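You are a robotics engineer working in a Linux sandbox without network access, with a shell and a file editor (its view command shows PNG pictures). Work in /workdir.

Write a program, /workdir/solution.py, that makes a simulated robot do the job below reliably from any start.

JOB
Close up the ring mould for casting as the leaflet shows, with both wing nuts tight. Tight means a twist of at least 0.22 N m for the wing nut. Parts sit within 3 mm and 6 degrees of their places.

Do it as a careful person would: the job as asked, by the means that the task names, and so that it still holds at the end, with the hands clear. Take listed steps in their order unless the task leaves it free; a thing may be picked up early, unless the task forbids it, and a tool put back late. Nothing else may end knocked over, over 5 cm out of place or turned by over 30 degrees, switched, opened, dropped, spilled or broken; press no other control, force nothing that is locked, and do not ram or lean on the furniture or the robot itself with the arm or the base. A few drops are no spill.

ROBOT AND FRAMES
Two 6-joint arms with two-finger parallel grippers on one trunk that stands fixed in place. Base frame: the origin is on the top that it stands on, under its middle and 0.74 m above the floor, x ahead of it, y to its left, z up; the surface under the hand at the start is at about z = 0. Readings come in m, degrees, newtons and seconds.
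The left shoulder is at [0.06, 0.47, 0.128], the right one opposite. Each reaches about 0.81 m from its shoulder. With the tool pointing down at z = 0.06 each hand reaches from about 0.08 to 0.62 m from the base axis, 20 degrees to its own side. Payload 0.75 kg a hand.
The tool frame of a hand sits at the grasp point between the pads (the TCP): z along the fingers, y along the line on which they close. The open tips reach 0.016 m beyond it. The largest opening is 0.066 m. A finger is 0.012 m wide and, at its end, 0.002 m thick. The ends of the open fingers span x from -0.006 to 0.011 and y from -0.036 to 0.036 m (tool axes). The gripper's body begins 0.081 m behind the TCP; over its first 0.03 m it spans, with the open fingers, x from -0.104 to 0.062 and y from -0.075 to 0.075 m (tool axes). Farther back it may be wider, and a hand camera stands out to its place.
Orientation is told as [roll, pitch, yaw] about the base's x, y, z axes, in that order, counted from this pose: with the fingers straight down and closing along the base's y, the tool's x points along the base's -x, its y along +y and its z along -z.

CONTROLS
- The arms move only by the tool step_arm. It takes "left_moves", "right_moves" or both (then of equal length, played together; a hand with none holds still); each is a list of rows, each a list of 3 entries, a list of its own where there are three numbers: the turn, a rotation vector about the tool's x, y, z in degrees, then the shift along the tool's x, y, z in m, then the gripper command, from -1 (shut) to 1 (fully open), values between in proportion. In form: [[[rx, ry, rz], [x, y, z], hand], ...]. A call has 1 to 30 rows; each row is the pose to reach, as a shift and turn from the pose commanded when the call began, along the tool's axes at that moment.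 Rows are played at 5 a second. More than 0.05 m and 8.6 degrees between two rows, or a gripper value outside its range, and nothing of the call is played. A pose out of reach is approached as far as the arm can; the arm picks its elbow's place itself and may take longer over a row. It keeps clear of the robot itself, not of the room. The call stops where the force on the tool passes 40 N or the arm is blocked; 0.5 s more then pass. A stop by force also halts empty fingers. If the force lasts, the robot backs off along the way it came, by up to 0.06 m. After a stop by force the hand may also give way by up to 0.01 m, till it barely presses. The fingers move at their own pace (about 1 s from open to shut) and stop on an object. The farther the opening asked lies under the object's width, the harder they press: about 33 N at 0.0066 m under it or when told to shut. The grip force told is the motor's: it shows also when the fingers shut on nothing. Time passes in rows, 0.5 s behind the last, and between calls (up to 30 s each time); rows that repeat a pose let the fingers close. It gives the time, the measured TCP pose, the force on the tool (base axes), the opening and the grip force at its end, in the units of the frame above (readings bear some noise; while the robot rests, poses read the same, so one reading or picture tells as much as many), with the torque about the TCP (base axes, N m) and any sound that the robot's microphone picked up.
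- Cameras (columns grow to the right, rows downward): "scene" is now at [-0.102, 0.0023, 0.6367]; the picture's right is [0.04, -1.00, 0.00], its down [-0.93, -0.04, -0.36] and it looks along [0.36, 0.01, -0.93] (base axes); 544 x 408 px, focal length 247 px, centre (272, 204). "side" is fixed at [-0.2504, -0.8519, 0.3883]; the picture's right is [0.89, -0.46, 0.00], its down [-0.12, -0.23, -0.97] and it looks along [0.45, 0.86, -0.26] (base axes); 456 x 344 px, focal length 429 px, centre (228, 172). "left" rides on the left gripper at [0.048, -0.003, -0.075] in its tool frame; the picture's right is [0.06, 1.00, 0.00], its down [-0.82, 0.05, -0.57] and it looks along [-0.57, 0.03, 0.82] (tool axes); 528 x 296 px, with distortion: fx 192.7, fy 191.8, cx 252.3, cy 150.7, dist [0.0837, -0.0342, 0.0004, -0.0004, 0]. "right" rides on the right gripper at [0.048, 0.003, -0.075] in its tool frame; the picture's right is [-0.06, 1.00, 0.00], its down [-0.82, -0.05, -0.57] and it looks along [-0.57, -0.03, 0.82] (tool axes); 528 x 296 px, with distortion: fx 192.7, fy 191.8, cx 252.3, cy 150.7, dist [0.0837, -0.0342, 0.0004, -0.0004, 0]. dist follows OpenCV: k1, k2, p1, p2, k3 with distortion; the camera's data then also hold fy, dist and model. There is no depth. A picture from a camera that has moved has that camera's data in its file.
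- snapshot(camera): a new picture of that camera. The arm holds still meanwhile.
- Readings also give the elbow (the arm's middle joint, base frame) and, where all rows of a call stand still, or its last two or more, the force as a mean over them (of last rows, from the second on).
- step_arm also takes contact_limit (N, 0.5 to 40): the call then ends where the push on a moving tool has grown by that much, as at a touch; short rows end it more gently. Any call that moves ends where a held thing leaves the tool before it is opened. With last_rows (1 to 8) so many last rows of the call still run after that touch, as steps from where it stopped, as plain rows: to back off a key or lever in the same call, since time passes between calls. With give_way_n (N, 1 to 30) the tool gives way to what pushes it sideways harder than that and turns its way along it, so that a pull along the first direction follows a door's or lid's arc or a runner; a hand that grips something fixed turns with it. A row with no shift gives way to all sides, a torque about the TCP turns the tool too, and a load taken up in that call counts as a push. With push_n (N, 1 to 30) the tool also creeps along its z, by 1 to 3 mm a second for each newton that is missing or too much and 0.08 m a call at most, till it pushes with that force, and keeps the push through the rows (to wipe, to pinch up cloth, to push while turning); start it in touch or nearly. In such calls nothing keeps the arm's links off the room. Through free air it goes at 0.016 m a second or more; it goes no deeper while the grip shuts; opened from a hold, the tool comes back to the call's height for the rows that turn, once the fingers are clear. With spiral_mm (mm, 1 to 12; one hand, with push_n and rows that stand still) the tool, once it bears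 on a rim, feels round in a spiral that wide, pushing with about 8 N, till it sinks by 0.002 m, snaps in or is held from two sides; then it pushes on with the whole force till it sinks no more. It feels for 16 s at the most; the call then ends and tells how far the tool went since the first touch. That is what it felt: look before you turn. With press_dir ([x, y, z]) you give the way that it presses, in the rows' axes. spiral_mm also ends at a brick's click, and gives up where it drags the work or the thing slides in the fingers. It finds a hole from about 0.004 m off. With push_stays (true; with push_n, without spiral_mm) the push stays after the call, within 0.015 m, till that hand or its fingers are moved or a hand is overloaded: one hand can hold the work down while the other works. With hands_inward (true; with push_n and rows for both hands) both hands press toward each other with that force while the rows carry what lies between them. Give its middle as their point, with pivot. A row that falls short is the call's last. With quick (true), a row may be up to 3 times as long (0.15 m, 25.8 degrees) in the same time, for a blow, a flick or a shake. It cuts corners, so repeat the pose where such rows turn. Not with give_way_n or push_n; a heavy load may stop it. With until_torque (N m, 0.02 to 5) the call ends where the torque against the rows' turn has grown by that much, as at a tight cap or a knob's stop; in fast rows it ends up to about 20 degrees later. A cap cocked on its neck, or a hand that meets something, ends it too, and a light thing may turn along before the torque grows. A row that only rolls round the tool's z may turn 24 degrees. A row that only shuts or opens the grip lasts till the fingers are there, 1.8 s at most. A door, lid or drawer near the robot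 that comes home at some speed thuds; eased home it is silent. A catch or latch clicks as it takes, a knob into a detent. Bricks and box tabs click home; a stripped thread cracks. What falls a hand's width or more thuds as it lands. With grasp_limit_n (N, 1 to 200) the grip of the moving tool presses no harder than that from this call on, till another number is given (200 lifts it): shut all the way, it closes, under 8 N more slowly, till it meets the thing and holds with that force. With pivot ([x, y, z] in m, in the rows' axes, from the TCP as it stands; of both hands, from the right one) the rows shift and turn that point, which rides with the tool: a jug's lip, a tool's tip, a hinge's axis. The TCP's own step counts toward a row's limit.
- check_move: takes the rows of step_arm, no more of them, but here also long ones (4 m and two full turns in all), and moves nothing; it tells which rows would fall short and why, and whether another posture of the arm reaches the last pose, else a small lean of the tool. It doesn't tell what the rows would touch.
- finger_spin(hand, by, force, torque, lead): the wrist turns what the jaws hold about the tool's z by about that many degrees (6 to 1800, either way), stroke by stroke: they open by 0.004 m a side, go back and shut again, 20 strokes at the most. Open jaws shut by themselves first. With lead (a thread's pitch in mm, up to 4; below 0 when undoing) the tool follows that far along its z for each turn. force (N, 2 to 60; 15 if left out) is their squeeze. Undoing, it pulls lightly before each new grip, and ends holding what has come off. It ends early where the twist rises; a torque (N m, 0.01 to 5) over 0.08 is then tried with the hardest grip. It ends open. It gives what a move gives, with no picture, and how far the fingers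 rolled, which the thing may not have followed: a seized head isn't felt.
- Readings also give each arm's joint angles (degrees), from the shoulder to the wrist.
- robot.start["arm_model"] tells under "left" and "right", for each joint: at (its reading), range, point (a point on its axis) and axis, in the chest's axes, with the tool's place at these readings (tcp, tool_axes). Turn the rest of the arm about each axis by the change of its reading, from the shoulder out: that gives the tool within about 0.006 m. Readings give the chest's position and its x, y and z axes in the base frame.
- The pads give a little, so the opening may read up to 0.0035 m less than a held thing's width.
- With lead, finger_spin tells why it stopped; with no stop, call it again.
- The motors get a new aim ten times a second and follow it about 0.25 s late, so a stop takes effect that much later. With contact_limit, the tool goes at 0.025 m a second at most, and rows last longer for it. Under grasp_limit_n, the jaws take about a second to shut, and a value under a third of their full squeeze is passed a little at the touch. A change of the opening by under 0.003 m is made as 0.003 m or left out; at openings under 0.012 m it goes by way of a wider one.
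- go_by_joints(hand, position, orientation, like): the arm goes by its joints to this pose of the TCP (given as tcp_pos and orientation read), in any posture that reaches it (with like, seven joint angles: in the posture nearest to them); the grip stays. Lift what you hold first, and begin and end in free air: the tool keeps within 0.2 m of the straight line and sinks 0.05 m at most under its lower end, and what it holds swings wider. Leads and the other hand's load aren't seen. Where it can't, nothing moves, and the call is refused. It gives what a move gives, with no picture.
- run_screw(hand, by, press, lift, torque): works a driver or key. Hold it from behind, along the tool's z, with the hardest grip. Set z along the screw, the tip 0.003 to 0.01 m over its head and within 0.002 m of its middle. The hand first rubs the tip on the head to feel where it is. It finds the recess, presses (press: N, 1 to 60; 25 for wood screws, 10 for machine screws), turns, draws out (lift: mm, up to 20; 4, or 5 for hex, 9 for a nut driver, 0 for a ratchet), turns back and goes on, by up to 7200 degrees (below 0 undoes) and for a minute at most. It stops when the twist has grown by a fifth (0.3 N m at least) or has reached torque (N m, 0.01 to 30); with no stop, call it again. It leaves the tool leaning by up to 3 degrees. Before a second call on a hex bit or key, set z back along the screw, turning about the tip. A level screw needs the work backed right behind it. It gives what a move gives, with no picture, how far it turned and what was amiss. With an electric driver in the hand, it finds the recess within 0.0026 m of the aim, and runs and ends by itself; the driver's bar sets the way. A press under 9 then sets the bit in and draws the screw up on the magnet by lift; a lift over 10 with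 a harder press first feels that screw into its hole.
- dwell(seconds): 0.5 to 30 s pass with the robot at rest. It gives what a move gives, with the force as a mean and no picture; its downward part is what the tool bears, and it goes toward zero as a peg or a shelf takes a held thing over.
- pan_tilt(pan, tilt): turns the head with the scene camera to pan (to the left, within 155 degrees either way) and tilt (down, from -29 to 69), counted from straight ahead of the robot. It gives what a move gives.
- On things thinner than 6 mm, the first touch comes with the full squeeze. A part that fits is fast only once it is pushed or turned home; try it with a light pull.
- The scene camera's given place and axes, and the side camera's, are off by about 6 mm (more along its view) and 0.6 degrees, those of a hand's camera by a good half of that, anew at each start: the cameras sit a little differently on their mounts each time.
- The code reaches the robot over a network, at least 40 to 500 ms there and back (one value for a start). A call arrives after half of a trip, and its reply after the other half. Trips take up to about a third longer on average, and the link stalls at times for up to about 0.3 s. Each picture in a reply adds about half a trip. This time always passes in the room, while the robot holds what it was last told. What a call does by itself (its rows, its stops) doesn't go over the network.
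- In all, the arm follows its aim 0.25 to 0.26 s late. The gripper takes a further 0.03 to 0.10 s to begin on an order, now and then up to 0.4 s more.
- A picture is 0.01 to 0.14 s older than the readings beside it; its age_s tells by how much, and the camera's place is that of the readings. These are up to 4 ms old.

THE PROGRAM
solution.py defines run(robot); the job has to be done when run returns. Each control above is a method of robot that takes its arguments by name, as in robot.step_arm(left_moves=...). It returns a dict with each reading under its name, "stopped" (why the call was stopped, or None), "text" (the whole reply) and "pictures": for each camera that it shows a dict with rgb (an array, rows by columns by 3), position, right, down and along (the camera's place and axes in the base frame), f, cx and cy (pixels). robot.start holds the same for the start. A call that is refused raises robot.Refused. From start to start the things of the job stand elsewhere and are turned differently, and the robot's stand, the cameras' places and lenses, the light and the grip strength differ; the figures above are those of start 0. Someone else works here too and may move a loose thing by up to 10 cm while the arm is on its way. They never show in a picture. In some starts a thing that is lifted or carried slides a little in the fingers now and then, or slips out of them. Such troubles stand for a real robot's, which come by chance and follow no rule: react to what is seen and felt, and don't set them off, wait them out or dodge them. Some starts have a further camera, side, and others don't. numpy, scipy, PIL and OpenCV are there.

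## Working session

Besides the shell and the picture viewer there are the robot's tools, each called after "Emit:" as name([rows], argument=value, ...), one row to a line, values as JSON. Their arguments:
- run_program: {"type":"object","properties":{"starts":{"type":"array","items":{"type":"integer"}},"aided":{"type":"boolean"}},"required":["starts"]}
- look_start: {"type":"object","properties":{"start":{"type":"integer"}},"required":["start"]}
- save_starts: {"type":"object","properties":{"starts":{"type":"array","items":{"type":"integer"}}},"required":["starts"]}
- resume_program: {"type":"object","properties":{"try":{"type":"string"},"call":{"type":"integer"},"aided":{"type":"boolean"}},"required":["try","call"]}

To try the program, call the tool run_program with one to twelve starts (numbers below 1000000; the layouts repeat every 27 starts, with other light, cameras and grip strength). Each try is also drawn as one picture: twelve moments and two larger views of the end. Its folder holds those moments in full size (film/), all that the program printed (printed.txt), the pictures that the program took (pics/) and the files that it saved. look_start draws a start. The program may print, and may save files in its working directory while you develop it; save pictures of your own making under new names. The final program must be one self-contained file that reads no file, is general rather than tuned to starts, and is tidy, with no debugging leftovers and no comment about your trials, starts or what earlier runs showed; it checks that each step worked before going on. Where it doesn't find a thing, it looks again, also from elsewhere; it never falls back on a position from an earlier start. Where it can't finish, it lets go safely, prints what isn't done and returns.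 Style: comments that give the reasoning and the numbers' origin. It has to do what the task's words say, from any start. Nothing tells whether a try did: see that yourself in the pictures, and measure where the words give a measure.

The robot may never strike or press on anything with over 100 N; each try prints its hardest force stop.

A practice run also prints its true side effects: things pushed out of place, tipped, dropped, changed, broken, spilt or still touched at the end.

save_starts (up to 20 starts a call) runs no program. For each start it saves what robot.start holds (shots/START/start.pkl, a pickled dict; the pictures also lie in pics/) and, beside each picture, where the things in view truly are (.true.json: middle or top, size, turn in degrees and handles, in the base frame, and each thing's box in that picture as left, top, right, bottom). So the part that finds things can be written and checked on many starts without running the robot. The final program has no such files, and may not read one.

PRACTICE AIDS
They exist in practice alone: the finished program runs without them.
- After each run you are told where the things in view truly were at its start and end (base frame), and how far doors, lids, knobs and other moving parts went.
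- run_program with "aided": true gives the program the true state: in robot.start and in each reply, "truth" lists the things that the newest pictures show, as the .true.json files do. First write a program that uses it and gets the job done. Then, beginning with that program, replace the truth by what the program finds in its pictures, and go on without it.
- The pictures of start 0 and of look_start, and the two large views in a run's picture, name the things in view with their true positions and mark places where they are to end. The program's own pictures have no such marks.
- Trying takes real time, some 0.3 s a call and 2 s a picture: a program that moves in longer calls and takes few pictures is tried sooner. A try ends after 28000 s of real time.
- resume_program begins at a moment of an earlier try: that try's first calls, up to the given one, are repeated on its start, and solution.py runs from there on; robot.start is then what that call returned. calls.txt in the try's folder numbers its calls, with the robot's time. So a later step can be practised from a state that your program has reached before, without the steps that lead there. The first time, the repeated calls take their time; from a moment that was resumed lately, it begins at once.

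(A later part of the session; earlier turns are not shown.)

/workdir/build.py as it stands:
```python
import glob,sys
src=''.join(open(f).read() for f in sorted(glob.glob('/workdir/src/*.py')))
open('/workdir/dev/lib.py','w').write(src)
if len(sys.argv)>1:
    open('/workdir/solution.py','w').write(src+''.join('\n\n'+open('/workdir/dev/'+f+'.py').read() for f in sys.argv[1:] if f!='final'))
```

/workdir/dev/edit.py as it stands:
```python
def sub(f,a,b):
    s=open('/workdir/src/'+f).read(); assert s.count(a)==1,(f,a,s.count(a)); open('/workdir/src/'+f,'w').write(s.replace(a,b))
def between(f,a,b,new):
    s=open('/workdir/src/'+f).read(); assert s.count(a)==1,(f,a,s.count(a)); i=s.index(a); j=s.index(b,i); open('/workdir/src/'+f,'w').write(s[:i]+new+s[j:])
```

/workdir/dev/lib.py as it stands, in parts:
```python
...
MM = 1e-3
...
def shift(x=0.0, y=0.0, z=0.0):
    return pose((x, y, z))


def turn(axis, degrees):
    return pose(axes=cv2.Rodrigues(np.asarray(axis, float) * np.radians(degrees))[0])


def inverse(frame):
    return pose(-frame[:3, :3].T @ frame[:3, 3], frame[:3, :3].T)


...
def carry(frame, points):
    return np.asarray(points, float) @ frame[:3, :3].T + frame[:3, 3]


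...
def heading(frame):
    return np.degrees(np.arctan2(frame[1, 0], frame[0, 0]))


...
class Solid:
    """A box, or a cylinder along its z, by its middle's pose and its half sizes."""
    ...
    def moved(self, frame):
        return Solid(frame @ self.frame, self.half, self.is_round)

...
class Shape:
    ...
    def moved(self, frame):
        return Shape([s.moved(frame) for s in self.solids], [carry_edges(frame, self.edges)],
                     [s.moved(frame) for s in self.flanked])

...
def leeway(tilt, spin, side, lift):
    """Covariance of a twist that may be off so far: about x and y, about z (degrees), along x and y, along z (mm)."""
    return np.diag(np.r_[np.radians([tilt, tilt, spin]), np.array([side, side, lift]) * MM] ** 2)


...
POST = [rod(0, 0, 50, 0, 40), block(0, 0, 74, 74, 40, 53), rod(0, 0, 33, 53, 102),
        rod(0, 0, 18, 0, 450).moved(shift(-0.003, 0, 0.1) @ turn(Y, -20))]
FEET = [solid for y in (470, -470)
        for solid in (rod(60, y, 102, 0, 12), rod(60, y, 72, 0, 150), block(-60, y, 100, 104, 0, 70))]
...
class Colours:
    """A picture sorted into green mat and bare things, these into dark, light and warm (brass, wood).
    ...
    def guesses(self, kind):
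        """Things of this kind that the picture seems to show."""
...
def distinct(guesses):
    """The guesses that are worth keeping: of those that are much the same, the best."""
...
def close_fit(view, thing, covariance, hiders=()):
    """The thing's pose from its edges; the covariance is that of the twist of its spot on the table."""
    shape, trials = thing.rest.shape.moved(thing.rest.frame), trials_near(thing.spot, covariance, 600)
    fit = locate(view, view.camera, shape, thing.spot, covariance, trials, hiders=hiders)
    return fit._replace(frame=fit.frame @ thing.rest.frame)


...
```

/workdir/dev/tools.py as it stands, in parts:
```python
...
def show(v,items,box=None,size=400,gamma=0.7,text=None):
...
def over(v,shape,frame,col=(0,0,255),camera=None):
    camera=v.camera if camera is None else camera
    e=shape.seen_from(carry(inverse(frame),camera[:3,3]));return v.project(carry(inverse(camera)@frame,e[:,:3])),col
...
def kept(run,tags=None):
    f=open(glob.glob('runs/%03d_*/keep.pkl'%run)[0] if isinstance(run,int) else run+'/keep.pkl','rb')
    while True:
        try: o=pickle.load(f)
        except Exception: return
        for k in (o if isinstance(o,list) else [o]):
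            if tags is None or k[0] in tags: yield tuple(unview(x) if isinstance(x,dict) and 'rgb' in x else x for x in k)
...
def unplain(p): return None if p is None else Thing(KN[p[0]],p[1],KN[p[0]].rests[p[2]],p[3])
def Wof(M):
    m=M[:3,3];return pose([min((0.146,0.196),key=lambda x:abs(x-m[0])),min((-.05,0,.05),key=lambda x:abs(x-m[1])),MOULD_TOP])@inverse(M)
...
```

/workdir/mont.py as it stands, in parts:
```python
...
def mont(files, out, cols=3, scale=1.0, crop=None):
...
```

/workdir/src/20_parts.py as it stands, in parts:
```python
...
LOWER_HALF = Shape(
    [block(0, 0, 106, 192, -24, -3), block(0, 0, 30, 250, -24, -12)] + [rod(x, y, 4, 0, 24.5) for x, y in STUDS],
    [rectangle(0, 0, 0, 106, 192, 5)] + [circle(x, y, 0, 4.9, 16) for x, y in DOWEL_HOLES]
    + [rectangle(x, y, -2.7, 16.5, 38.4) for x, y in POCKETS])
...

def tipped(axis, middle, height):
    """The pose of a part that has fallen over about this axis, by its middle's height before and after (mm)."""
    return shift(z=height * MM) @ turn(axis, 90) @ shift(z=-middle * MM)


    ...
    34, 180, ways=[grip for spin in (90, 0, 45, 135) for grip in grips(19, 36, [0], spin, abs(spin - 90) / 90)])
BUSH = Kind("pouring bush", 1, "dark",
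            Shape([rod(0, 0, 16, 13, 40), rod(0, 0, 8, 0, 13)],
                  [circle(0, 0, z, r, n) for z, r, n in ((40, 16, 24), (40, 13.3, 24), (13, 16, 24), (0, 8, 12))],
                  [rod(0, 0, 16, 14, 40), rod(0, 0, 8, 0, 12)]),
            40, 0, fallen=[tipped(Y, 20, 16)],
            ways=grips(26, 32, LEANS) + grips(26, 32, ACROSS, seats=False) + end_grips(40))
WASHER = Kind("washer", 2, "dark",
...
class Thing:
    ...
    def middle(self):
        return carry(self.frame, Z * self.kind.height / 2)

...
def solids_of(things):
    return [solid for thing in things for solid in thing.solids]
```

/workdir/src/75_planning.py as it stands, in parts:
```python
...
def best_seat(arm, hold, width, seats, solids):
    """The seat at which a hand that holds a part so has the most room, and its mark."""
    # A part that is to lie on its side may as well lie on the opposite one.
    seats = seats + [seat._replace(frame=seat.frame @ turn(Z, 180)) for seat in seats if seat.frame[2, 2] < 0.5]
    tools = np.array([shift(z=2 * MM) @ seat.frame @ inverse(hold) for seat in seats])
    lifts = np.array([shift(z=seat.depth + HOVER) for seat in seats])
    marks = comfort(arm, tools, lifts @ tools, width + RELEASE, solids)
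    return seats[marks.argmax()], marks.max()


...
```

```bash
cd /workdir/dev; python3 - <<'E'
from edit import *
sub('20_parts.py','''def tipped(axis, middle, height):
    """The pose of a part that has fallen over about this axis, by its middle's height before and after (mm)."""
    return shift(z=height * MM) @ turn(axis, 90) @ shift(z=-middle * MM)
''','''def tipped(axis, middle, height, degrees=90):
    """The pose of a part that has fallen over about this axis, by its middle's height before and after (mm)."""
    return shift(z=height * MM) @ turn(axis, degrees) @ shift(z=-middle * MM)
''')
sub('20_parts.py','''            40, 0, fallen=[tipped(Y, 20, 16)],
''','''            # It lies on its cup, or on the edges of both cup and spigot.
            40, 0, fallen=[tipped(Y, 20, 16), tipped(Y, 20, 17.3, 57)],
''')
sub('75_planning.py','if seat.frame[2, 2] < 0.5]','if seat.frame[2, 2] < 0.9]')
E
cd ..; python3 build.py; cd dev; cat > u18.py <<'E'
from tools import *
import time
def short(t): return '%s%d(%.0f,%.0f y%.0f)%.2f'%(t.kind.name.split()[-1][:4],t.kind.rests.index(t.rest),*t.middle[:2]*1e3,heading(t.spot),t.mark)
run=sys.argv[1];ims=[];n=0
for k in kept('runs/'+run,['take']):
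    _,view,loose,fixed,truth,mould,robot=k
    T=[t for t in truth if t['name']=='pouring bush']
    if not T or any(p[0]=='pouring bush' for p in fixed): continue
    fix=POST+FEET+LOWER_HALF.moved(mould).solids+solids_of([unplain(p) for p in fixed])+[Solid(*s) for s in robot]
    c=Colours(view,fix);g=distinct(c.guesses(BUSH));p=carry(inverse(Wof(mould)),T[0]['centre'])
    g=[t for t in g if norm(t.middle-p)<0.03]
    if not g: continue
    best=[max((t for t in g if t.rest is r),key=lambda t:t.mark,default=None) for r in BUSH.rests]
    fits=[t and close_fit(view,t,leeway(0.05,4,3,0.3)+leeway(.15,.15,.5,.5),c.hiders) for t in best]
    print('tilt',T[0]['tilt'],'d %.0f'%(norm(view.camera[:3,3]-p)*1e3),[t and short(t)+' sh%.2f'%f.share for t,f in zip(best,fits)])
    n+=1
    if n%int(sys.argv[2])==0 and len(ims)<15:
        f=max((f for f in fits if f),key=lambda f:f.share);ims.append(show(view,[over(view,BUSH.shape,f.frame)],size=250,gamma=.5))
mont(ims,5,'v/a.png') if 0 else cv2.imwrite('v/a.png',np.vstack([np.hstack((ims[i:i+5]+[ims[0]*0]*5)[:5]) for i in range(0,len(ims),5)]))
E
python3 u18.py 039_start1046 2
```

```text
tilt 90 d 283 ['bush0(77,280 y0)0.76 sh0.35', 'bush1(83,289 y157)0.87 sh0.67', 'bush2(81,287 y168)0.68 sh0.42']
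tilt 90 d 142 ['bush0(79,291 y0)0.54 sh0.36', 'bush1(82,290 y155)0.86 sh0.68', 'bush2(84,288 y158)0.73 sh0.35']
tilt 57 d 144 ['bush0(327,87 y0)0.51 sh0.31', 'bush1(324,56 y-39)0.73 sh0.34', 'bush2(331,72 y118)0.77 sh0.56']
tilt 57 d 273 ['bush0(333,76 y0)0.56 sh0.33', 'bush1(327,65 y73)0.60 sh0.31', 'bush2(328,66 y85)0.57 sh0.57']
tilt 57 d 238 ['bush0(326,71 y0)0.75 sh0.37', 'bush1(326,66 y82)0.69 sh0.28', 'bush2(326,65 y93)0.94 sh0.63']
tilt 57 d 346 ['bush0(329,58 y0)0.84 sh0.29', 'bush1(326,64 y97)0.89 sh0.40', 'bush2(327,63 y-71)0.75 sh0.41']
tilt 57 d 336 ['bush0(320,58 y0)0.83 sh0.19', 'bush1(325,65 y74)0.87 sh0.62', 'bush2(320,62 y-77)0.69 sh0.32']
tilt 57 d 357 [None, 'bush1(322,80 y-152)0.60 sh0.41', None]
tilt 57 d 333 ['bush0(320,57 y0)0.86 sh0.33', 'bush1(326,64 y73)0.88 sh0.66', 'bush2(322,64 y-82)0.75 sh0.32']
tilt 57 d 366 [None, None, 'bush2(324,73 y65)0.56 sh0.56']
tilt 57 d 326 ['bush0(315,74 y0)0.61 sh0.28', None, None]
tilt 57 d 304 ['bush0(330,58 y0)0.79 sh0.35', 'bush1(327,61 y99)0.85 sh0.46', 'bush2(327,66 y-70)0.77 sh0.35']
tilt 57 d 282 ['bush0(327,80 y0)0.83 sh0.27', 'bush1(326,69 y84)0.75 sh0.37', 'bush2(327,70 y90)0.78 sh0.59']
tilt 57 d 346 ['bush0(329,58 y0)0.83 sh0.28', 'bush1(326,64 y97)0.88 sh0.57', 'bush2(327,63 y-69)0.76 sh0.39']
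tilt 57 d 337 [None, 'bush1(326,65 y-178)0.51 sh0.28', 'bush2(315,71 y-115)0.56 sh0.35']
tilt 57 d 259 ['bush0(327,76 y0)0.81 sh0.44', 'bush1(326,74 y-85)0.74 sh0.35', 'bush2(328,66 y98)0.87 sh0.88']
tilt 57 d 147 ['bush0(323,65 y0)0.67 sh0.30', 'bush1(326,62 y83)0.79 sh0.40', 'bush2(324,63 y88)0.82 sh0.69']
tilt 57 d 247 ['bush0(331,71 y0)0.68 sh0.33', 'bush1(325,73 y-104)0.69 sh0.24', 'bush2(327,66 y89)0.89 sh0.51']
tilt 57 d 148 ['bush0(323,64 y0)0.73 sh0.27', 'bush1(326,62 y84)0.82 sh0.42', 'bush2(324,63 y88)0.86 sh0.79']
tilt 57 d 252 ['bush0(331,71 y0)0.71 sh0.26', 'bush1(326,73 y-106)0.68 sh0.22', 'bush2(327,66 y81)0.86 sh0.56']
tilt 57 d 148 ['bush0(323,64 y0)0.75 sh0.31', 'bush1(326,62 y83)0.81 sh0.37', 'bush2(324,62 y91)0.80 sh0.82']
tilt 57 d 248 ['bush0(331,72 y0)0.70 sh0.24', 'bush1(325,72 y-85)0.69 sh0.38', 'bush2(328,64 y93)0.85 sh0.59']
tilt 57 d 150 ['bush0(323,64 y0)0.74 sh0.29', 'bush1(326,62 y83)0.83 sh0.42', 'bush2(325,62 y89)0.82 sh0.78']
tilt 57 d 248 ['bush0(332,72 y0)0.69 sh0.25', 'bush1(326,66 y98)0.69 sh0.32', 'bush2(327,66 y82)0.86 sh0.57']
tilt 57 d 148 ['bush0(323,63 y0)0.73 sh0.29', 'bush1(326,62 y82)0.81 sh0.35', 'bush2(324,62 y86)0.80 sh0.77']
```

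View /workdir/v/a.png

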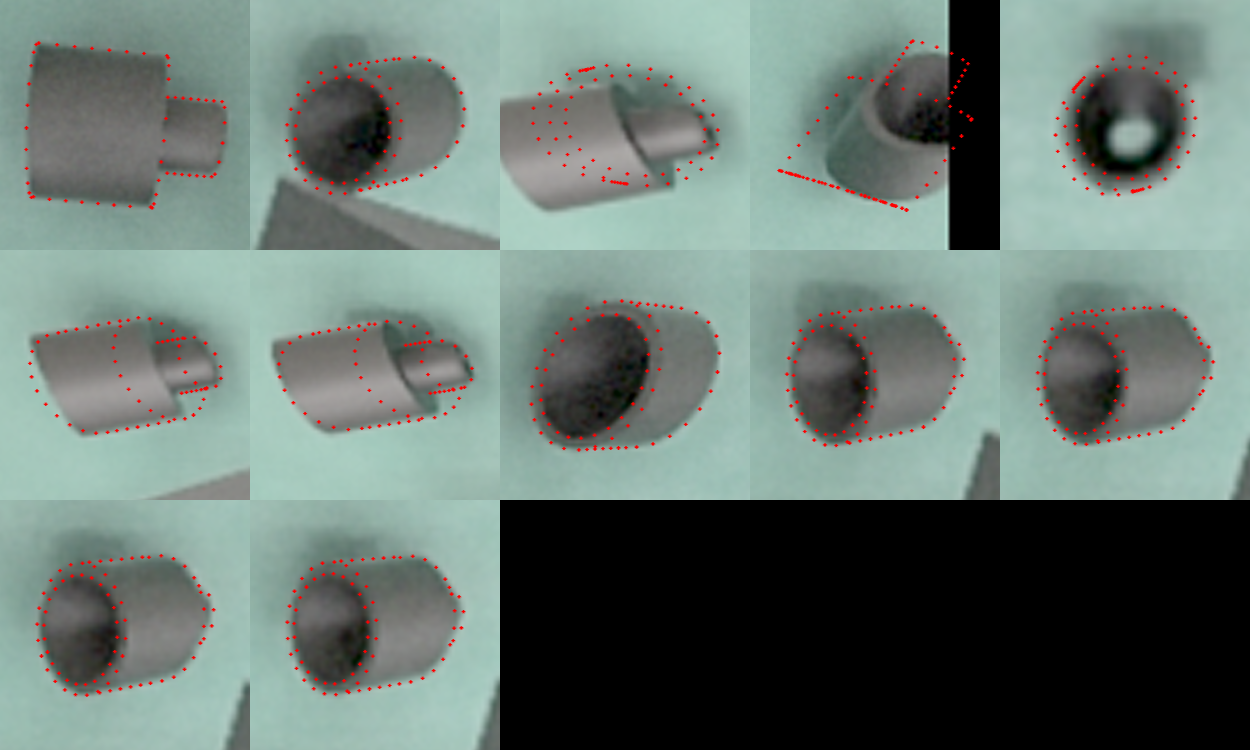

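```bash
cd /workdir; ls; wc -l src/*; cat src/60_finding*
```

```text
build.py
dev
lay.py
mont.py
pics
runs
shots
solution.py
src
src_bak_034
src_bak_037
start0
v
    23 src/00_head.py
   215 src/10_geometry.py
   201 src/20_parts.py
   198 src/30_view.py
    51 src/40_chain.py
    50 src/45_hand.py
   215 src/50_arm.py
   112 src/55_room.py
   212 src/60_finding.py
   236 src/70_bench.py
   159 src/75_planning.py
   282 src/80_job.py
   159 src/85_nuts.py
    11 src/90_run.py
  2124 total


# ---------------------------------------------------------------- finding things on the mat

AREA = np.array([[-0.1, -0.58], [0.62, 0.6]])  # the part of the table in front of the robot


def cover(view, solids, grow):
    """The pixels that these solids cover when they are grown by so much."""
    mask = np.zeros((view.height, view.width), np.uint8)
    for solid in solids:
        grown = Solid(inverse(view.camera) @ solid.frame, solid.half + grow, solid.is_round)
        points = skin([grown], max(grown.half.min() / 2, grown.half.max() / 8))
        pixels = view.project(points[points[:, 2] > 0.02])
        if len(pixels):
            cv2.fillConvexPoly(mask, cv2.convexHull(np.round(pixels).astype(np.int32)), 1)
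    return mask > 0


class Colours:
    """A picture sorted into green mat and bare things, these into dark, light and warm (brass, wood).

    `fine` is the distance at which its camera shows the parts well enough to tell them apart.
    """

    def __init__(self, view, hiders, fine=0.25):
        self.view, self.hiders, self.fine = view, hiders, fine
        self.hidden = cover(view, hiders, 4 * MM) | (view.blind > 0.5)
        red, green, blue = cv2.GaussianBlur(view.rgb, (0, 0), 0.6).transpose(2, 0, 1)
        greenness = (green - red) / (green + red + 10)  # about 0.2 on the mat, in shadow too, and 0 on metal
        is_mat = cv2.erode(((greenness > 0.12) & (green > 50) & ~self.hidden).astype(np.uint8), np.ones((3, 3))) > 0
        mat, bright = (np.median(greenness[is_mat]), np.median(green[is_mat])) if is_mat.sum() > 500 else (0.2, 130)
        light = np.clip((red / bright - 0.68) / 0.15, 0, 1)  # black steel has 0.6 at most, bright steel 0.9 at least
        warm = np.clip(((red - blue) / (red + blue + 10) - 0.14) / 0.08, 0, 1)
        # Brass that mirrors the mat is a dark olive.
        self.bare = np.clip(1.6 - 2.2 * greenness / mat, 0, 1) * (1 - warm * (1 - light))
        glare = np.clip((red - 235) / 15, 0, 1)  # it takes the colour out of brass
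        self.tones = {"dark": self.bare * (1 - light), "light": self.bare * light * (1 - warm),
                      "warm": self.bare * light * np.maximum(warm, glare), "any": self.bare}
        # What stands on the table is seen against the mat, not against wall or floor.
        table = np.zeros(is_mat.shape, np.uint8)
        if is_mat.any():
            cv2.fillConvexPoly(table, cv2.convexHull(cv2.findNonZero(is_mat.astype(np.uint8))), 1)
        self.hidden |= table == 0
        self.hidden[[0, -1]] = self.hidden[:, [0, -1]] = True

    def likeness(self, tone, face, surround, spots):
        """For each spot, how well the face has this tone and its surround the mat's, and the face's share in view."""
        frames = inverse(self.view.camera) @ spots
        places = []
        for points in (face, surround):
            pixels = self.view.project(points @ frames[:, :3, :3].transpose(0, 2, 1) + frames[:, None, :3, 3])
            pixels = np.clip(np.round(pixels), 0, [self.view.width - 1, self.view.height - 1]).astype(int)
            places.append((pixels[..., 1], pixels[..., 0]))
        (inner, outer), image = places, self.tones[tone]
        share = 1 - self.hidden[inner].mean(1)
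        # A known neighbour may stand in the surround, but not one of the same tone: the face might be its rim.
        amiss = np.where(self.hidden[outer], image[outer], self.bare[outer]).mean(1)
        return (image[inner] * ~self.hidden[inner]).mean(1) / np.maximum(share, 0.3) - 1.3 * amiss, share

    def judge(self, thing, others=()):
        """The thing as it fits this picture best near its place, and the weight of this picture's word on it."""
        rest, spot, eye = thing.rest, thing.spot, self.view.camera[:3, 3]
        distance = norm(thing.middle - eye)
        if distance > 1.7 * self.fine or not self.view.shows(self.view.pixels(carry(spot, rest.face))).any():
            return thing, 0.0
        face, surround = carry(spot, rest.face), carry(spot, rest.surround)
        behind = eye + (surround - eye) * (eye[2] / (eye[2] - surround[:, 2:]))
        free, clear = np.ones(len(face), bool), np.ones(len(surround), bool)
        for solid in solids_of(others):
            free &= ~solid.hides(face, eye, 2 * MM)
        for solid in solids_of([thing, *others]):
            clear &= ~solid.hides(behind, eye, 0.3 * MM)
        if free.mean() < 0.6 or clear.mean() < 0.2:
            return thing, 0.0
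        # Right under the hand, bright steel mirrors the dark hand; but from so near, the shape tells enough.
        tone = "any" if thing.kind.tone == "light" and distance < 0.17 else thing.kind.tone
        probes = tone, rest.face[free], rest.surround[clear]
        share = self.likeness(*probes, spot[None])[1][0] * free.mean()
        for scale in (1.2, 0.5):
            trials = trials_near(spot, leeway(0, 4 * scale * (len(rest.yaws) > 1), scale * rest.step / MM, 0), 100)
            marks, shares = self.likeness(*probes, trials)
            best = np.argsort(-marks - 0.5 * shares)[:4]
            spot = nudged(spot, np.mean([gap_between(spot, trial) for trial in trials[best]], 0))
        weight = min((self.fine / distance) ** 3, 3) * np.clip((min(share, shares[best[0]]) - 0.6) / 0.35, 0, 1) ** 2
        # The edges tell the rests apart, which may be much alike in colour.
        frame = spot @ rest.frame
        edges = rest.shape.seen_from(carry(inverse(frame), eye))
        sharpness = self.view.rate([inverse(self.view.camera) @ frame], edges, 1)[0]
        return Thing(thing.kind, frame, rest, max(marks[best[0]], 0) * (0.85 + 0.6 * sharpness)), weight

    def sees(self, points):
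        """Whether the camera has a clear and near view of each point."""
        eye = self.view.camera[:3, 3]
        seen = self.view.shows(self.view.pixels(points)) & (norm(points - eye, axis=1) < 1.4 * self.fine)
        for solid in self.hiders:
            seen[seen] = ~solid.hides(points[seen], eye)
        return seen

    def guesses(self, kind):
        """Things of this kind that the picture seems to show."""
        pixels = np.argwhere((self.tones[kind.tone] > 0.5) & ~self.hidden)[:, ::-1]
        for rest in kind.rests:
            seeds = self.view.on_level(pixels, rest.face[0, 2])
            seeds = seeds[((seeds[:, :2] > AREA[0]) & (seeds[:, :2] < AREA[1])).all(1)
                          & (norm(seeds - self.view.camera[:3, 3], axis=1) < 1.5 * self.fine)]
            seeds = np.unique(np.round(seeds[:, :2] / rest.step), axis=0) * rest.step
            spots = np.tile([turn(Z, yaw) @ shift(*-rest.face[0, :2]) for yaw in rest.yaws], (len(seeds), 1, 1))
            spots[:, :2, 3] += np.repeat(seeds, len(rest.yaws), 0)
            for probes, least in ((6, 0.0), (20, 0.1), (90, 0.2)):  # a few probes rule out most poses
                marks, shares = self.likeness(kind.tone, rest.face[:probes], rest.surround[:probes], spots)
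                likely = (marks > least) & (shares > 0.65)
                spots, marks = spots[likely], (marks + 0.5 * shares)[likely]
            for _ in range(kind.count + 3):
                if not len(spots):
                    break
                best = spots[marks.argmax()]
                thing, weight = self.judge(Thing(kind, best @ rest.frame, rest))
                if weight > 0.05 and thing.mark > 0.5:
                    yield thing
                apart = norm(spots[:, :2, 3] - best[:2, 3], axis=1) > rest.size / 3
                spots, marks = spots[apart], marks[apart]


def weighed(thing, pictures, others, mark, weight):
    """The thing as all the pictures have it, counting in an earlier opinion of this mark and weight."""
    others = [other for other in others if not other.overlaps(thing)]
    seen = [(Thing(thing.kind, thing.frame, thing.rest, mark), weight)]
    seen += [colours.judge(thing, others) for colours in pictures]
    marks, weights = np.transpose([(one.mark, weight) for one, weight in seen])
    step = np.average([gap_between(thing.spot, one.spot) for one, _ in seen], 0, (weights * marks) ** 2 + 1e-9)
    return Thing(thing.kind, nudged(thing.spot, step) @ thing.rest.frame, thing.rest, np.average(marks, 0, weights))


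def distinct(guesses):
    """The guesses that are worth keeping: of those that are much the same, the best."""
    kept = []
    for thing in sorted(guesses, key=lambda thing: -thing.mark):
        if thing.mark > 0.4 and not any(thing.is_much_like(other, 5 * MM) for other in kept):
            kept.append(thing)
    return kept


def best_of(things, wanted):
    """The surest things that can all be there, up to the wanted number of each kind."""
    chosen = []
    # Standing upright is the more likely, and a corner of a large thing may pass for a small one.
    for thing in sorted(things, key=lambda t: -t.mark - 0.04 * (t.rest is t.kind.rests[0]) - (t.rest.size > 0.1)):
        if (thing.mark > 0.58 and sum(other.kind is thing.kind for other in chosen) < wanted[thing.kind]
                and not any(thing.overlaps(other) for other in chosen)):
            chosen.append(thing)
    return chosen


def close_fit(view, thing, covariance, hiders=()):
    """The thing's pose from its edges; the covariance is that of the twist of its spot on the table."""
    shape, trials = thing.rest.shape.moved(thing.rest.frame), trials_near(thing.spot, covariance, 600)
    fit = locate(view, view.camera, shape, thing.spot, covariance, trials, hiders=hiders)
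    return fit._replace(frame=fit.frame @ thing.rest.frame)


def outlines(kind, rest, spots, pictures):
    """Things at these spots, rated by their edges alone in all the pictures: the best of each 4 cm square."""
    middles = spots + Thing(kind, rest.frame, rest).middle
    seen, bare = np.array([colours.sees(middles) for colours in pictures]), np.zeros(len(spots))
    for colours, shown in zip(pictures, seen):
        u, v = np.round(colours.view.pixels(middles[shown])).astype(int).T
        bare[shown] += cv2.dilate(colours.bare, np.ones((5, 5)))[v, u]
    # A spot that shows as plain mat has nothing on it.
    likely = np.flatnonzero((seen.sum(0) > 1) & (bare > 0.6 * seen.sum(0)))
    squares = np.round(spots[likely] / 0.04)
    for square in np.unique(squares, axis=0):
        here, things = likely[(squares == square).all(1)], []
        for yaw in rest.yaws:
            frames, marks = np.tile(turn(Z, yaw) @ rest.frame, (len(here), 1, 1)), np.zeros(len(here))
            frames[:, :3, 3] += spots[here]
            for colours, shown in zip(pictures, seen[:, here]):
                if shown.any():
                    camera = colours.view.camera
                    edges = rest.shape.seen_from(carry(inverse(frames[len(here) // 2]), camera[:3, 3]))
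                    marks[shown] += colours.view.rate(inverse(camera) @ frames[shown], edges, 2)
            marks /= seen[:, here].sum(0) + 1  # what few pictures show counts less
            things.append(Thing(kind, frames[marks.argmax()], rest, marks.max()))
        yield max(things, key=lambda thing: thing.mark)


def propped(kind, place, pictures):
    """Fits of a large part near this place that need not lie level, since it may have come down on something."""
    rest, span = kind.rests[0], around(0.21, 0.015)
    frames = np.array([shift(place[0] + x, place[1] + y, z) @ turn(Z, yaw)
                       for x, y, z, yaw in lattice(span, span, (0.01, 0.04), range(0, 180, 10))])
    marks = np.zeros(len(frames))
    for colours in pictures:
        tone = np.multiply(*colours.likeness(kind.tone, rest.face[:30], rest.surround[:30], frames))
        if (likely := tone > 0.05).any():
            seen = inverse(colours.view.camera) @ frames[likely]
            marks[likely] += tone[likely] / 2 + colours.view.rate(seen, kind.shape.edges[::2], 6)

    def sights(frame):
        return [(view, view.camera, kind.shape.seen_from(carry(inverse(frame), view.camera[:3, 3]))) for view in views]

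    for _ in range(5):
        frame = frames[marks.argmax()]
        # The next start has to differ from this one by 4 cm, or by as much at 10 cm from its middle.
        marks[norm((frames - frame)[:, :3, [0, 3]] * [0.1, 1], axis=(1, 2)) < 0.04] = -np.inf
        if views := [colours.view for colours in pictures if colours.sees(frame[None, :3, 3])[0]]:
            for scale, spread in ((1, 6), (0.5, 4), (0.25, 2)):
                trials = trials_near(frame, scale ** 2 * leeway(8, 6, 12, 15), 3000)
                frame = trials[np.argmax(sum(view.rate(inverse(camera) @ trials, edges, spread)
                                             for view, camera, edges in sights(frame)))]
            frame, _, share = refine(sights(frame), frame, frame, leeway(3, 3, 5, 5), (5, 4, 3, 2, 2))
            yield Thing(kind, frame, rest, share)
```

```bash
cd /workdir; cat src/70_bench*
```

```text
# ---------------------------------------------------------------- the bench


class Hitch(Exception):
    """Something didn't work as planned."""


GROUND = lattice(np.arange(-0.08, 0.5, 0.025), np.arange(-0.55, 0.58, 0.025), [0.015])  # where a part may lie
POST_FOOT = Shape(POST, [circle(0, 0, z, 50, 40) for z in (0, 40)])
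# For calibrating the left arm, and mirrored the right: the TCP from the mould (mm), yaw and pitch. Two are spare.
POSTURES = [(40, 200, 120, -90, -15), (40, 30, 130, -20, 10), (20, 0, 100, 70, 0), (0, 50, 80, -90, 0),
            (0, 100, 110, -45, 0), (30, -20, 100, 20, -10)]
SURE = 0.7  # the mark of a part that needs no second look


def shown_ground(view, camera, hiders):
    """How well (0 to 0.9) the view's lens would show a part at each place of GROUND from this pose."""
    points = carry(inverse(camera), GROUND)
    worth = np.clip((0.42 - norm(points, axis=1)) / 0.14, 0, 0.9) * (points[:, 2] > 0.05)
    for step in (X, Y, -X, -Y):
        worth *= view.shows(view.project(points + 0.018 * step))
    shown = np.flatnonzero(worth)
    for solid in hiders:
        worth[shown[solid.hides(GROUND[shown], camera[:3, 3], 5 * MM)]] = 0
    return worth


def near(place, reach):
    """For each place of GROUND a weight that falls off with the distance from this place."""
    return np.exp(-0.5 * (norm(GROUND[:, :2] - place[:2], axis=1) / reach) ** 2)


class Bench:
    """What is known of the table, and the moves and looks that keep it known. One arm works at a time."""

    def __init__(self, robot):
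        self.robot = robot
        self.arms = [Arm(robot, side) for side in ("right", "left")]
        self.mould = None
        self.others, self.loose, self.fitted = [], [], []
        self.held, self.carrier = None, None  # a thing whose pose is in the frame of a tool, and that tool's arm
        self.pictures, self.guesses, self.earlier = [], [], []
        self.vantages = []
        self.last_place = np.zeros(3)  # where to look first for something that is missing
        self.lost = 0  # how many parts the last survey left unaccounted for

    # ---- moving

    def fixtures(self):
        lower_half = [] if self.mould is None else LOWER_HALF.moved(self.mould).solids
        return POST + FEET + lower_half + solids_of(self.others + self.fitted)

    def obstacles(self, but=None):
        return self.fixtures() + solids_of([thing for thing in self.loose if thing is not but])

    def outline(self, arm):
        """Points on the arm's hand and on what it holds, in the tool's frame."""
        points = hand_points(max(arm.opening, arm.width))
        if self.held and arm is self.carrier:
            points = np.vstack([points, carry(self.held.frame, self.held.kind.skin)])
        return points

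    def travel(self, arm, goal):
        path = route(arm, arm.angles, goal, self.outline(arm), self.obstacles())
        if path is None:
            raise Hitch(f"the {arm.side} arm has no free way")
        if arm.follow(path):
            arm.take_aim()
            raise Hitch(f"the {arm.side} arm was stopped on its way")
        if arm.adrift or norm(arm.tool[:3, 3] - goal[:3, 3]) > 6 * MM:
            arm.take_aim()
            arm.move(goal)

    def park(self, arm):
        goal = hand_pose(arm.chain.shoulder * [1, 1, 0] + [0.2, 0, 0.25])
        if norm(arm.tool[:3, 3] - goal[:3, 3]) > 0.03:
            self.travel(arm, goal)

    def go(self, arm, goal):
        for other in self.arms:
            if other is not arm:
                self.park(other)
        self.travel(arm, goal)

    # ---- getting ready

    def get_ready(self):
        for arm in self.arms:
            # Nothing is known of the table yet, so the hand is drawn toward its shoulder before it swings.
            arm.take_aim()
            foot = arm.chain.shoulder * [1, 1, 0]
            out = arm.tool[:3, 3] * [1, 1, 0] - foot
            yaw = np.degrees(np.arctan2(out[1], out[0]))
            arm.move(hand_pose(foot + 0.22 * out / norm(out) + 0.25 * Z, yaw), rest=0)
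            self.park(arm)
        if not any(self.overview(pan) for pan in (0, 20, -20)):
            raise Hitch("the mould's lower half wasn't found")
        self.last_place = self.mould[:3, 3]
        for arm in self.arms:
            self.calibrate(arm)

    def overview(self, pan):
        """Finds the lower half and the other large things in a picture from the head."""
        self.robot.pan_tilt(pan=pan, tilt=69)
        view = View(self.robot.snapshot(camera="scene")["pictures"]["scene"])
        # The camera's given pose is off by a centimetre on the table; the foot of its own post shows by how much.
        trials = [shift(x, y) for x, y in lattice(around(0.03, 0.002), around(0.03, 0.002))]
        post = locate(view, view.camera, POST_FOOT, np.eye(4), leeway(0.01, 0.01, 10, 0.1), trials, spread=1)
        if post.share > 0.45:
            view.camera = inverse(post.frame) @ view.camera
        # The lower half is bolted down square to the robot, where both arms reach it.
        ahead = shift(0.18, 0, MOULD_TOP)
        trials = [shift(x, y) @ ahead @ turn(Z, yaw) for x, y, yaw in lattice(*[around(0.1, 0.004)] * 2, around(3, 3))]
        fit = locate(view, view.camera, LOWER_HALF, ahead, leeway(0.01, 2, 50, 0.1), trials, spread=1)
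        if fit.share < 0.4:
            return False
        self.mould, self.others = fit.frame, []
        colours = Colours(view, self.fixtures() + [s for arm in self.arms for s in arm_solids(arm, True)], fine=1.0)
        wanted = {kind: kind.count for kind in OTHERS + [UPPER_HALF]}
        things = best_of([thing for kind in wanted for thing in colours.guesses(kind)], wanted)
        for thing in things:
            thing.frame = close_fit(view, thing, leeway(0.01, 3, 8, 0.1)).frame
        self.others = [thing for thing in things if thing.kind in OTHERS]
        self.loose = self.earlier = [thing for thing in things if thing.kind in PARTS]
        return True

    def calibrate(self, arm):
        """Lets the arm see the mould from postures that tell its joints' errors apart."""
        side, views = np.sign(arm.chain.shoulder[1]), []
        for x, y, z, yaw, pitch in POSTURES:
            if len(arm.sightings) < 4:
                self.go(arm, hand_pose(self.mould[:3, 3] + np.array([x, y * side, z]) * MM, yaw * side, pitch))
                views.append(self.sight_mould(arm))
        if len(arm.sightings) < 3:
            raise Hitch(f"the {arm.side} hand's camera doesn't make out the mould")
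        for view in views:
            view.camera = arm.links(view.angles)[-1] @ arm.lens
            self.take_in(arm, view)
        tools = np.array([hand_pose((x, y, 0.17), yaw)
                          for x, y, yaw in lattice(np.arange(0, 0.37, 0.06), around(0.54, 0.06), range(0, 360, 45))])
        solids = self.fixtures()
        usable = comfort(arm, tools, tools, WIDEST, solids) > -2.6
        usable &= norm(tools[:, :2, 3] - arm.chain.shoulder[:2], axis=1) > 0.18
        self.vantages += [(arm, tool, shown_ground(views[0], tool @ arm.lens, solids)) for tool in tools[usable]]

    # ---- looking

    def sight_mould(self, arm):
        """Takes a picture, and corrects the arm's idea of its place by where the mould shows in it."""
        view = arm.look()
        halves = sum((thing.kind.shape for thing in self.fitted if thing.kind is UPPER_HALF), LOWER_HALF)
        hiders = solids_of([thing for thing in self.fitted if thing.kind is not UPPER_HALF])
        if self.held:
            hiders += [solid.moved(arm.tool) for solid in self.held.solids]
        doubt, is_new = arm.doubt_at(view, self.mould), len(arm.sightings) < 2
        trials = trials_near(self.mould, 2 * doubt, 5000 if is_new else 500)
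        fit = locate(view, view.camera, halves, self.mould, doubt, trials, spread=3 if is_new else 2, hiders=hiders)
        if fit.share > 0.5:
            arm.learn(view, self.mould, fit)
        return view

    def wanted(self):
        """How many of each part ought to lie on the table."""
        return {kind: kind.count - sum(thing.kind is kind for thing in self.fitted) for kind in PARTS}

    def look_afresh(self):
        """Forgets the pictures, since things may have been moved. What they showed still counts a little."""
        self.pictures, self.guesses, self.earlier = [], [], self.loose

    def take_in(self, arm, view):
        """Brings the list of loose parts up to date with a hand's picture."""
        robot = [solid for other in self.arms for solid in arm_solids(other, other is not arm)]
        colours, wanted = Colours(view, self.fixtures() + robot), self.wanted()
        self.pictures.append(colours)
        fresh = [thing for kind in PARTS if wanted[kind] for thing in colours.guesses(kind)]
        self.guesses = distinct(weighed(thing, self.pictures, self.loose, 0.3, 0.25) for thing in self.guesses + fresh)
        known = [weighed(thing, self.pictures, self.loose, thing.mark, 0.5) for thing in self.earlier]
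        self.loose = best_of(self.guesses + known, wanted)

    def missing(self):
        return sum(self.wanted().values()) - sum(thing.mark > SURE for thing in self.loose)

    def survey(self, kind):
        """Looks over the table till the parts are accounted for. One that stays lost waits for its kind's turn."""
        need = 0.05 + near(self.last_place, 0.15)
        for colours in self.pictures:
            need *= 1 - 0.7 * shown_ground(colours.view, colours.view.camera, self.fixtures())
        for _ in range(16):
            if self.missing() <= self.lost and any(thing.kind is kind and thing.mark > SURE for thing in self.loose):
                break
            unsure = sum(near(thing.middle, 0.02) for thing in self.loose if thing.mark <= SURE)
            # A vantage near a hand counts a little more, which saves ways.
            arm, tool, worth = max(self.vantages, key=lambda v: v[2] @ (need * (1 + 10 * unsure))
                                   / (1 + norm(v[1][:3, 3] - v[0].tool[:3, 3])))
            need *= 1 - worth
            arm.opening = WIDEST
            self.go(arm, tool)
            self.take_in(arm, arm.look())
        self.lost = self.missing()

    def strays(self, kind):
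        """Where the survey's pictures show the edges of such a part, the likeliest first.

        The colours tell a part from the mat only. One that was dropped may lie on the mould, or be
        seen against the robot's post or the floor.
        """
        solids = self.fixtures() + solids_of([thing for thing in self.loose if thing.mark > SURE])
        spots = lattice(np.arange(AREA[0, 0], 0.5, 3 * MM), np.arange(*AREA[:, 1], 3 * MM), [0.0])
        on_mould = LOWER_HALF.solids[0].moved(self.mould).distance(spots + 0.01 * Z) < 0
        spots[on_mould, 2] = self.mould[2, 3] + (0 if self.wanted()[UPPER_HALF] else PLATE)
        things = []
        for rest in kind.rests:
            middles = spots + Thing(kind, rest.frame, rest).middle
            is_free = np.min([solid.distance(middles) for solid in solids], 0) > 2 * MM
            things += outlines(kind, rest, spots[is_free], self.pictures)

        def best_first(things, cost):
            return sorted(things, key=lambda thing: cost * norm(thing.middle - self.last_place) - thing.mark)

        things = best_first(things, 0.3)[:12]
        for thing in things:
            thing.mark = np.mean([close_fit(colours.view, thing, leeway(0.05, 5, 2, 0.3), colours.hiders).share
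                                  for colours in self.pictures if colours.sees(thing.middle[None])[0]])
        return best_first([thing for thing in things if thing.mark > 0.5], 1)

    def dropped_half(self):
        """The upper half as the survey's pictures show it, or None. Large as it is, it may have landed on something."""
        pictures = [Colours(colours.view, solids_of(self.others)) for colours in self.pictures
                    if norm(colours.view.camera[:2, 3] - self.last_place[:2]) < 0.3]
        # The lower half has much the same outline.
        lower_half = LOWER_HALF.solids[0].moved(self.mould)
        things = [thing for thing in propped(UPPER_HALF, self.last_place, pictures)
                  if thing.mark > 0.6 and lower_half.distance(thing.frame[:3, 3]) > 0]
        return max(things, key=lambda thing: thing.mark, default=None)
```

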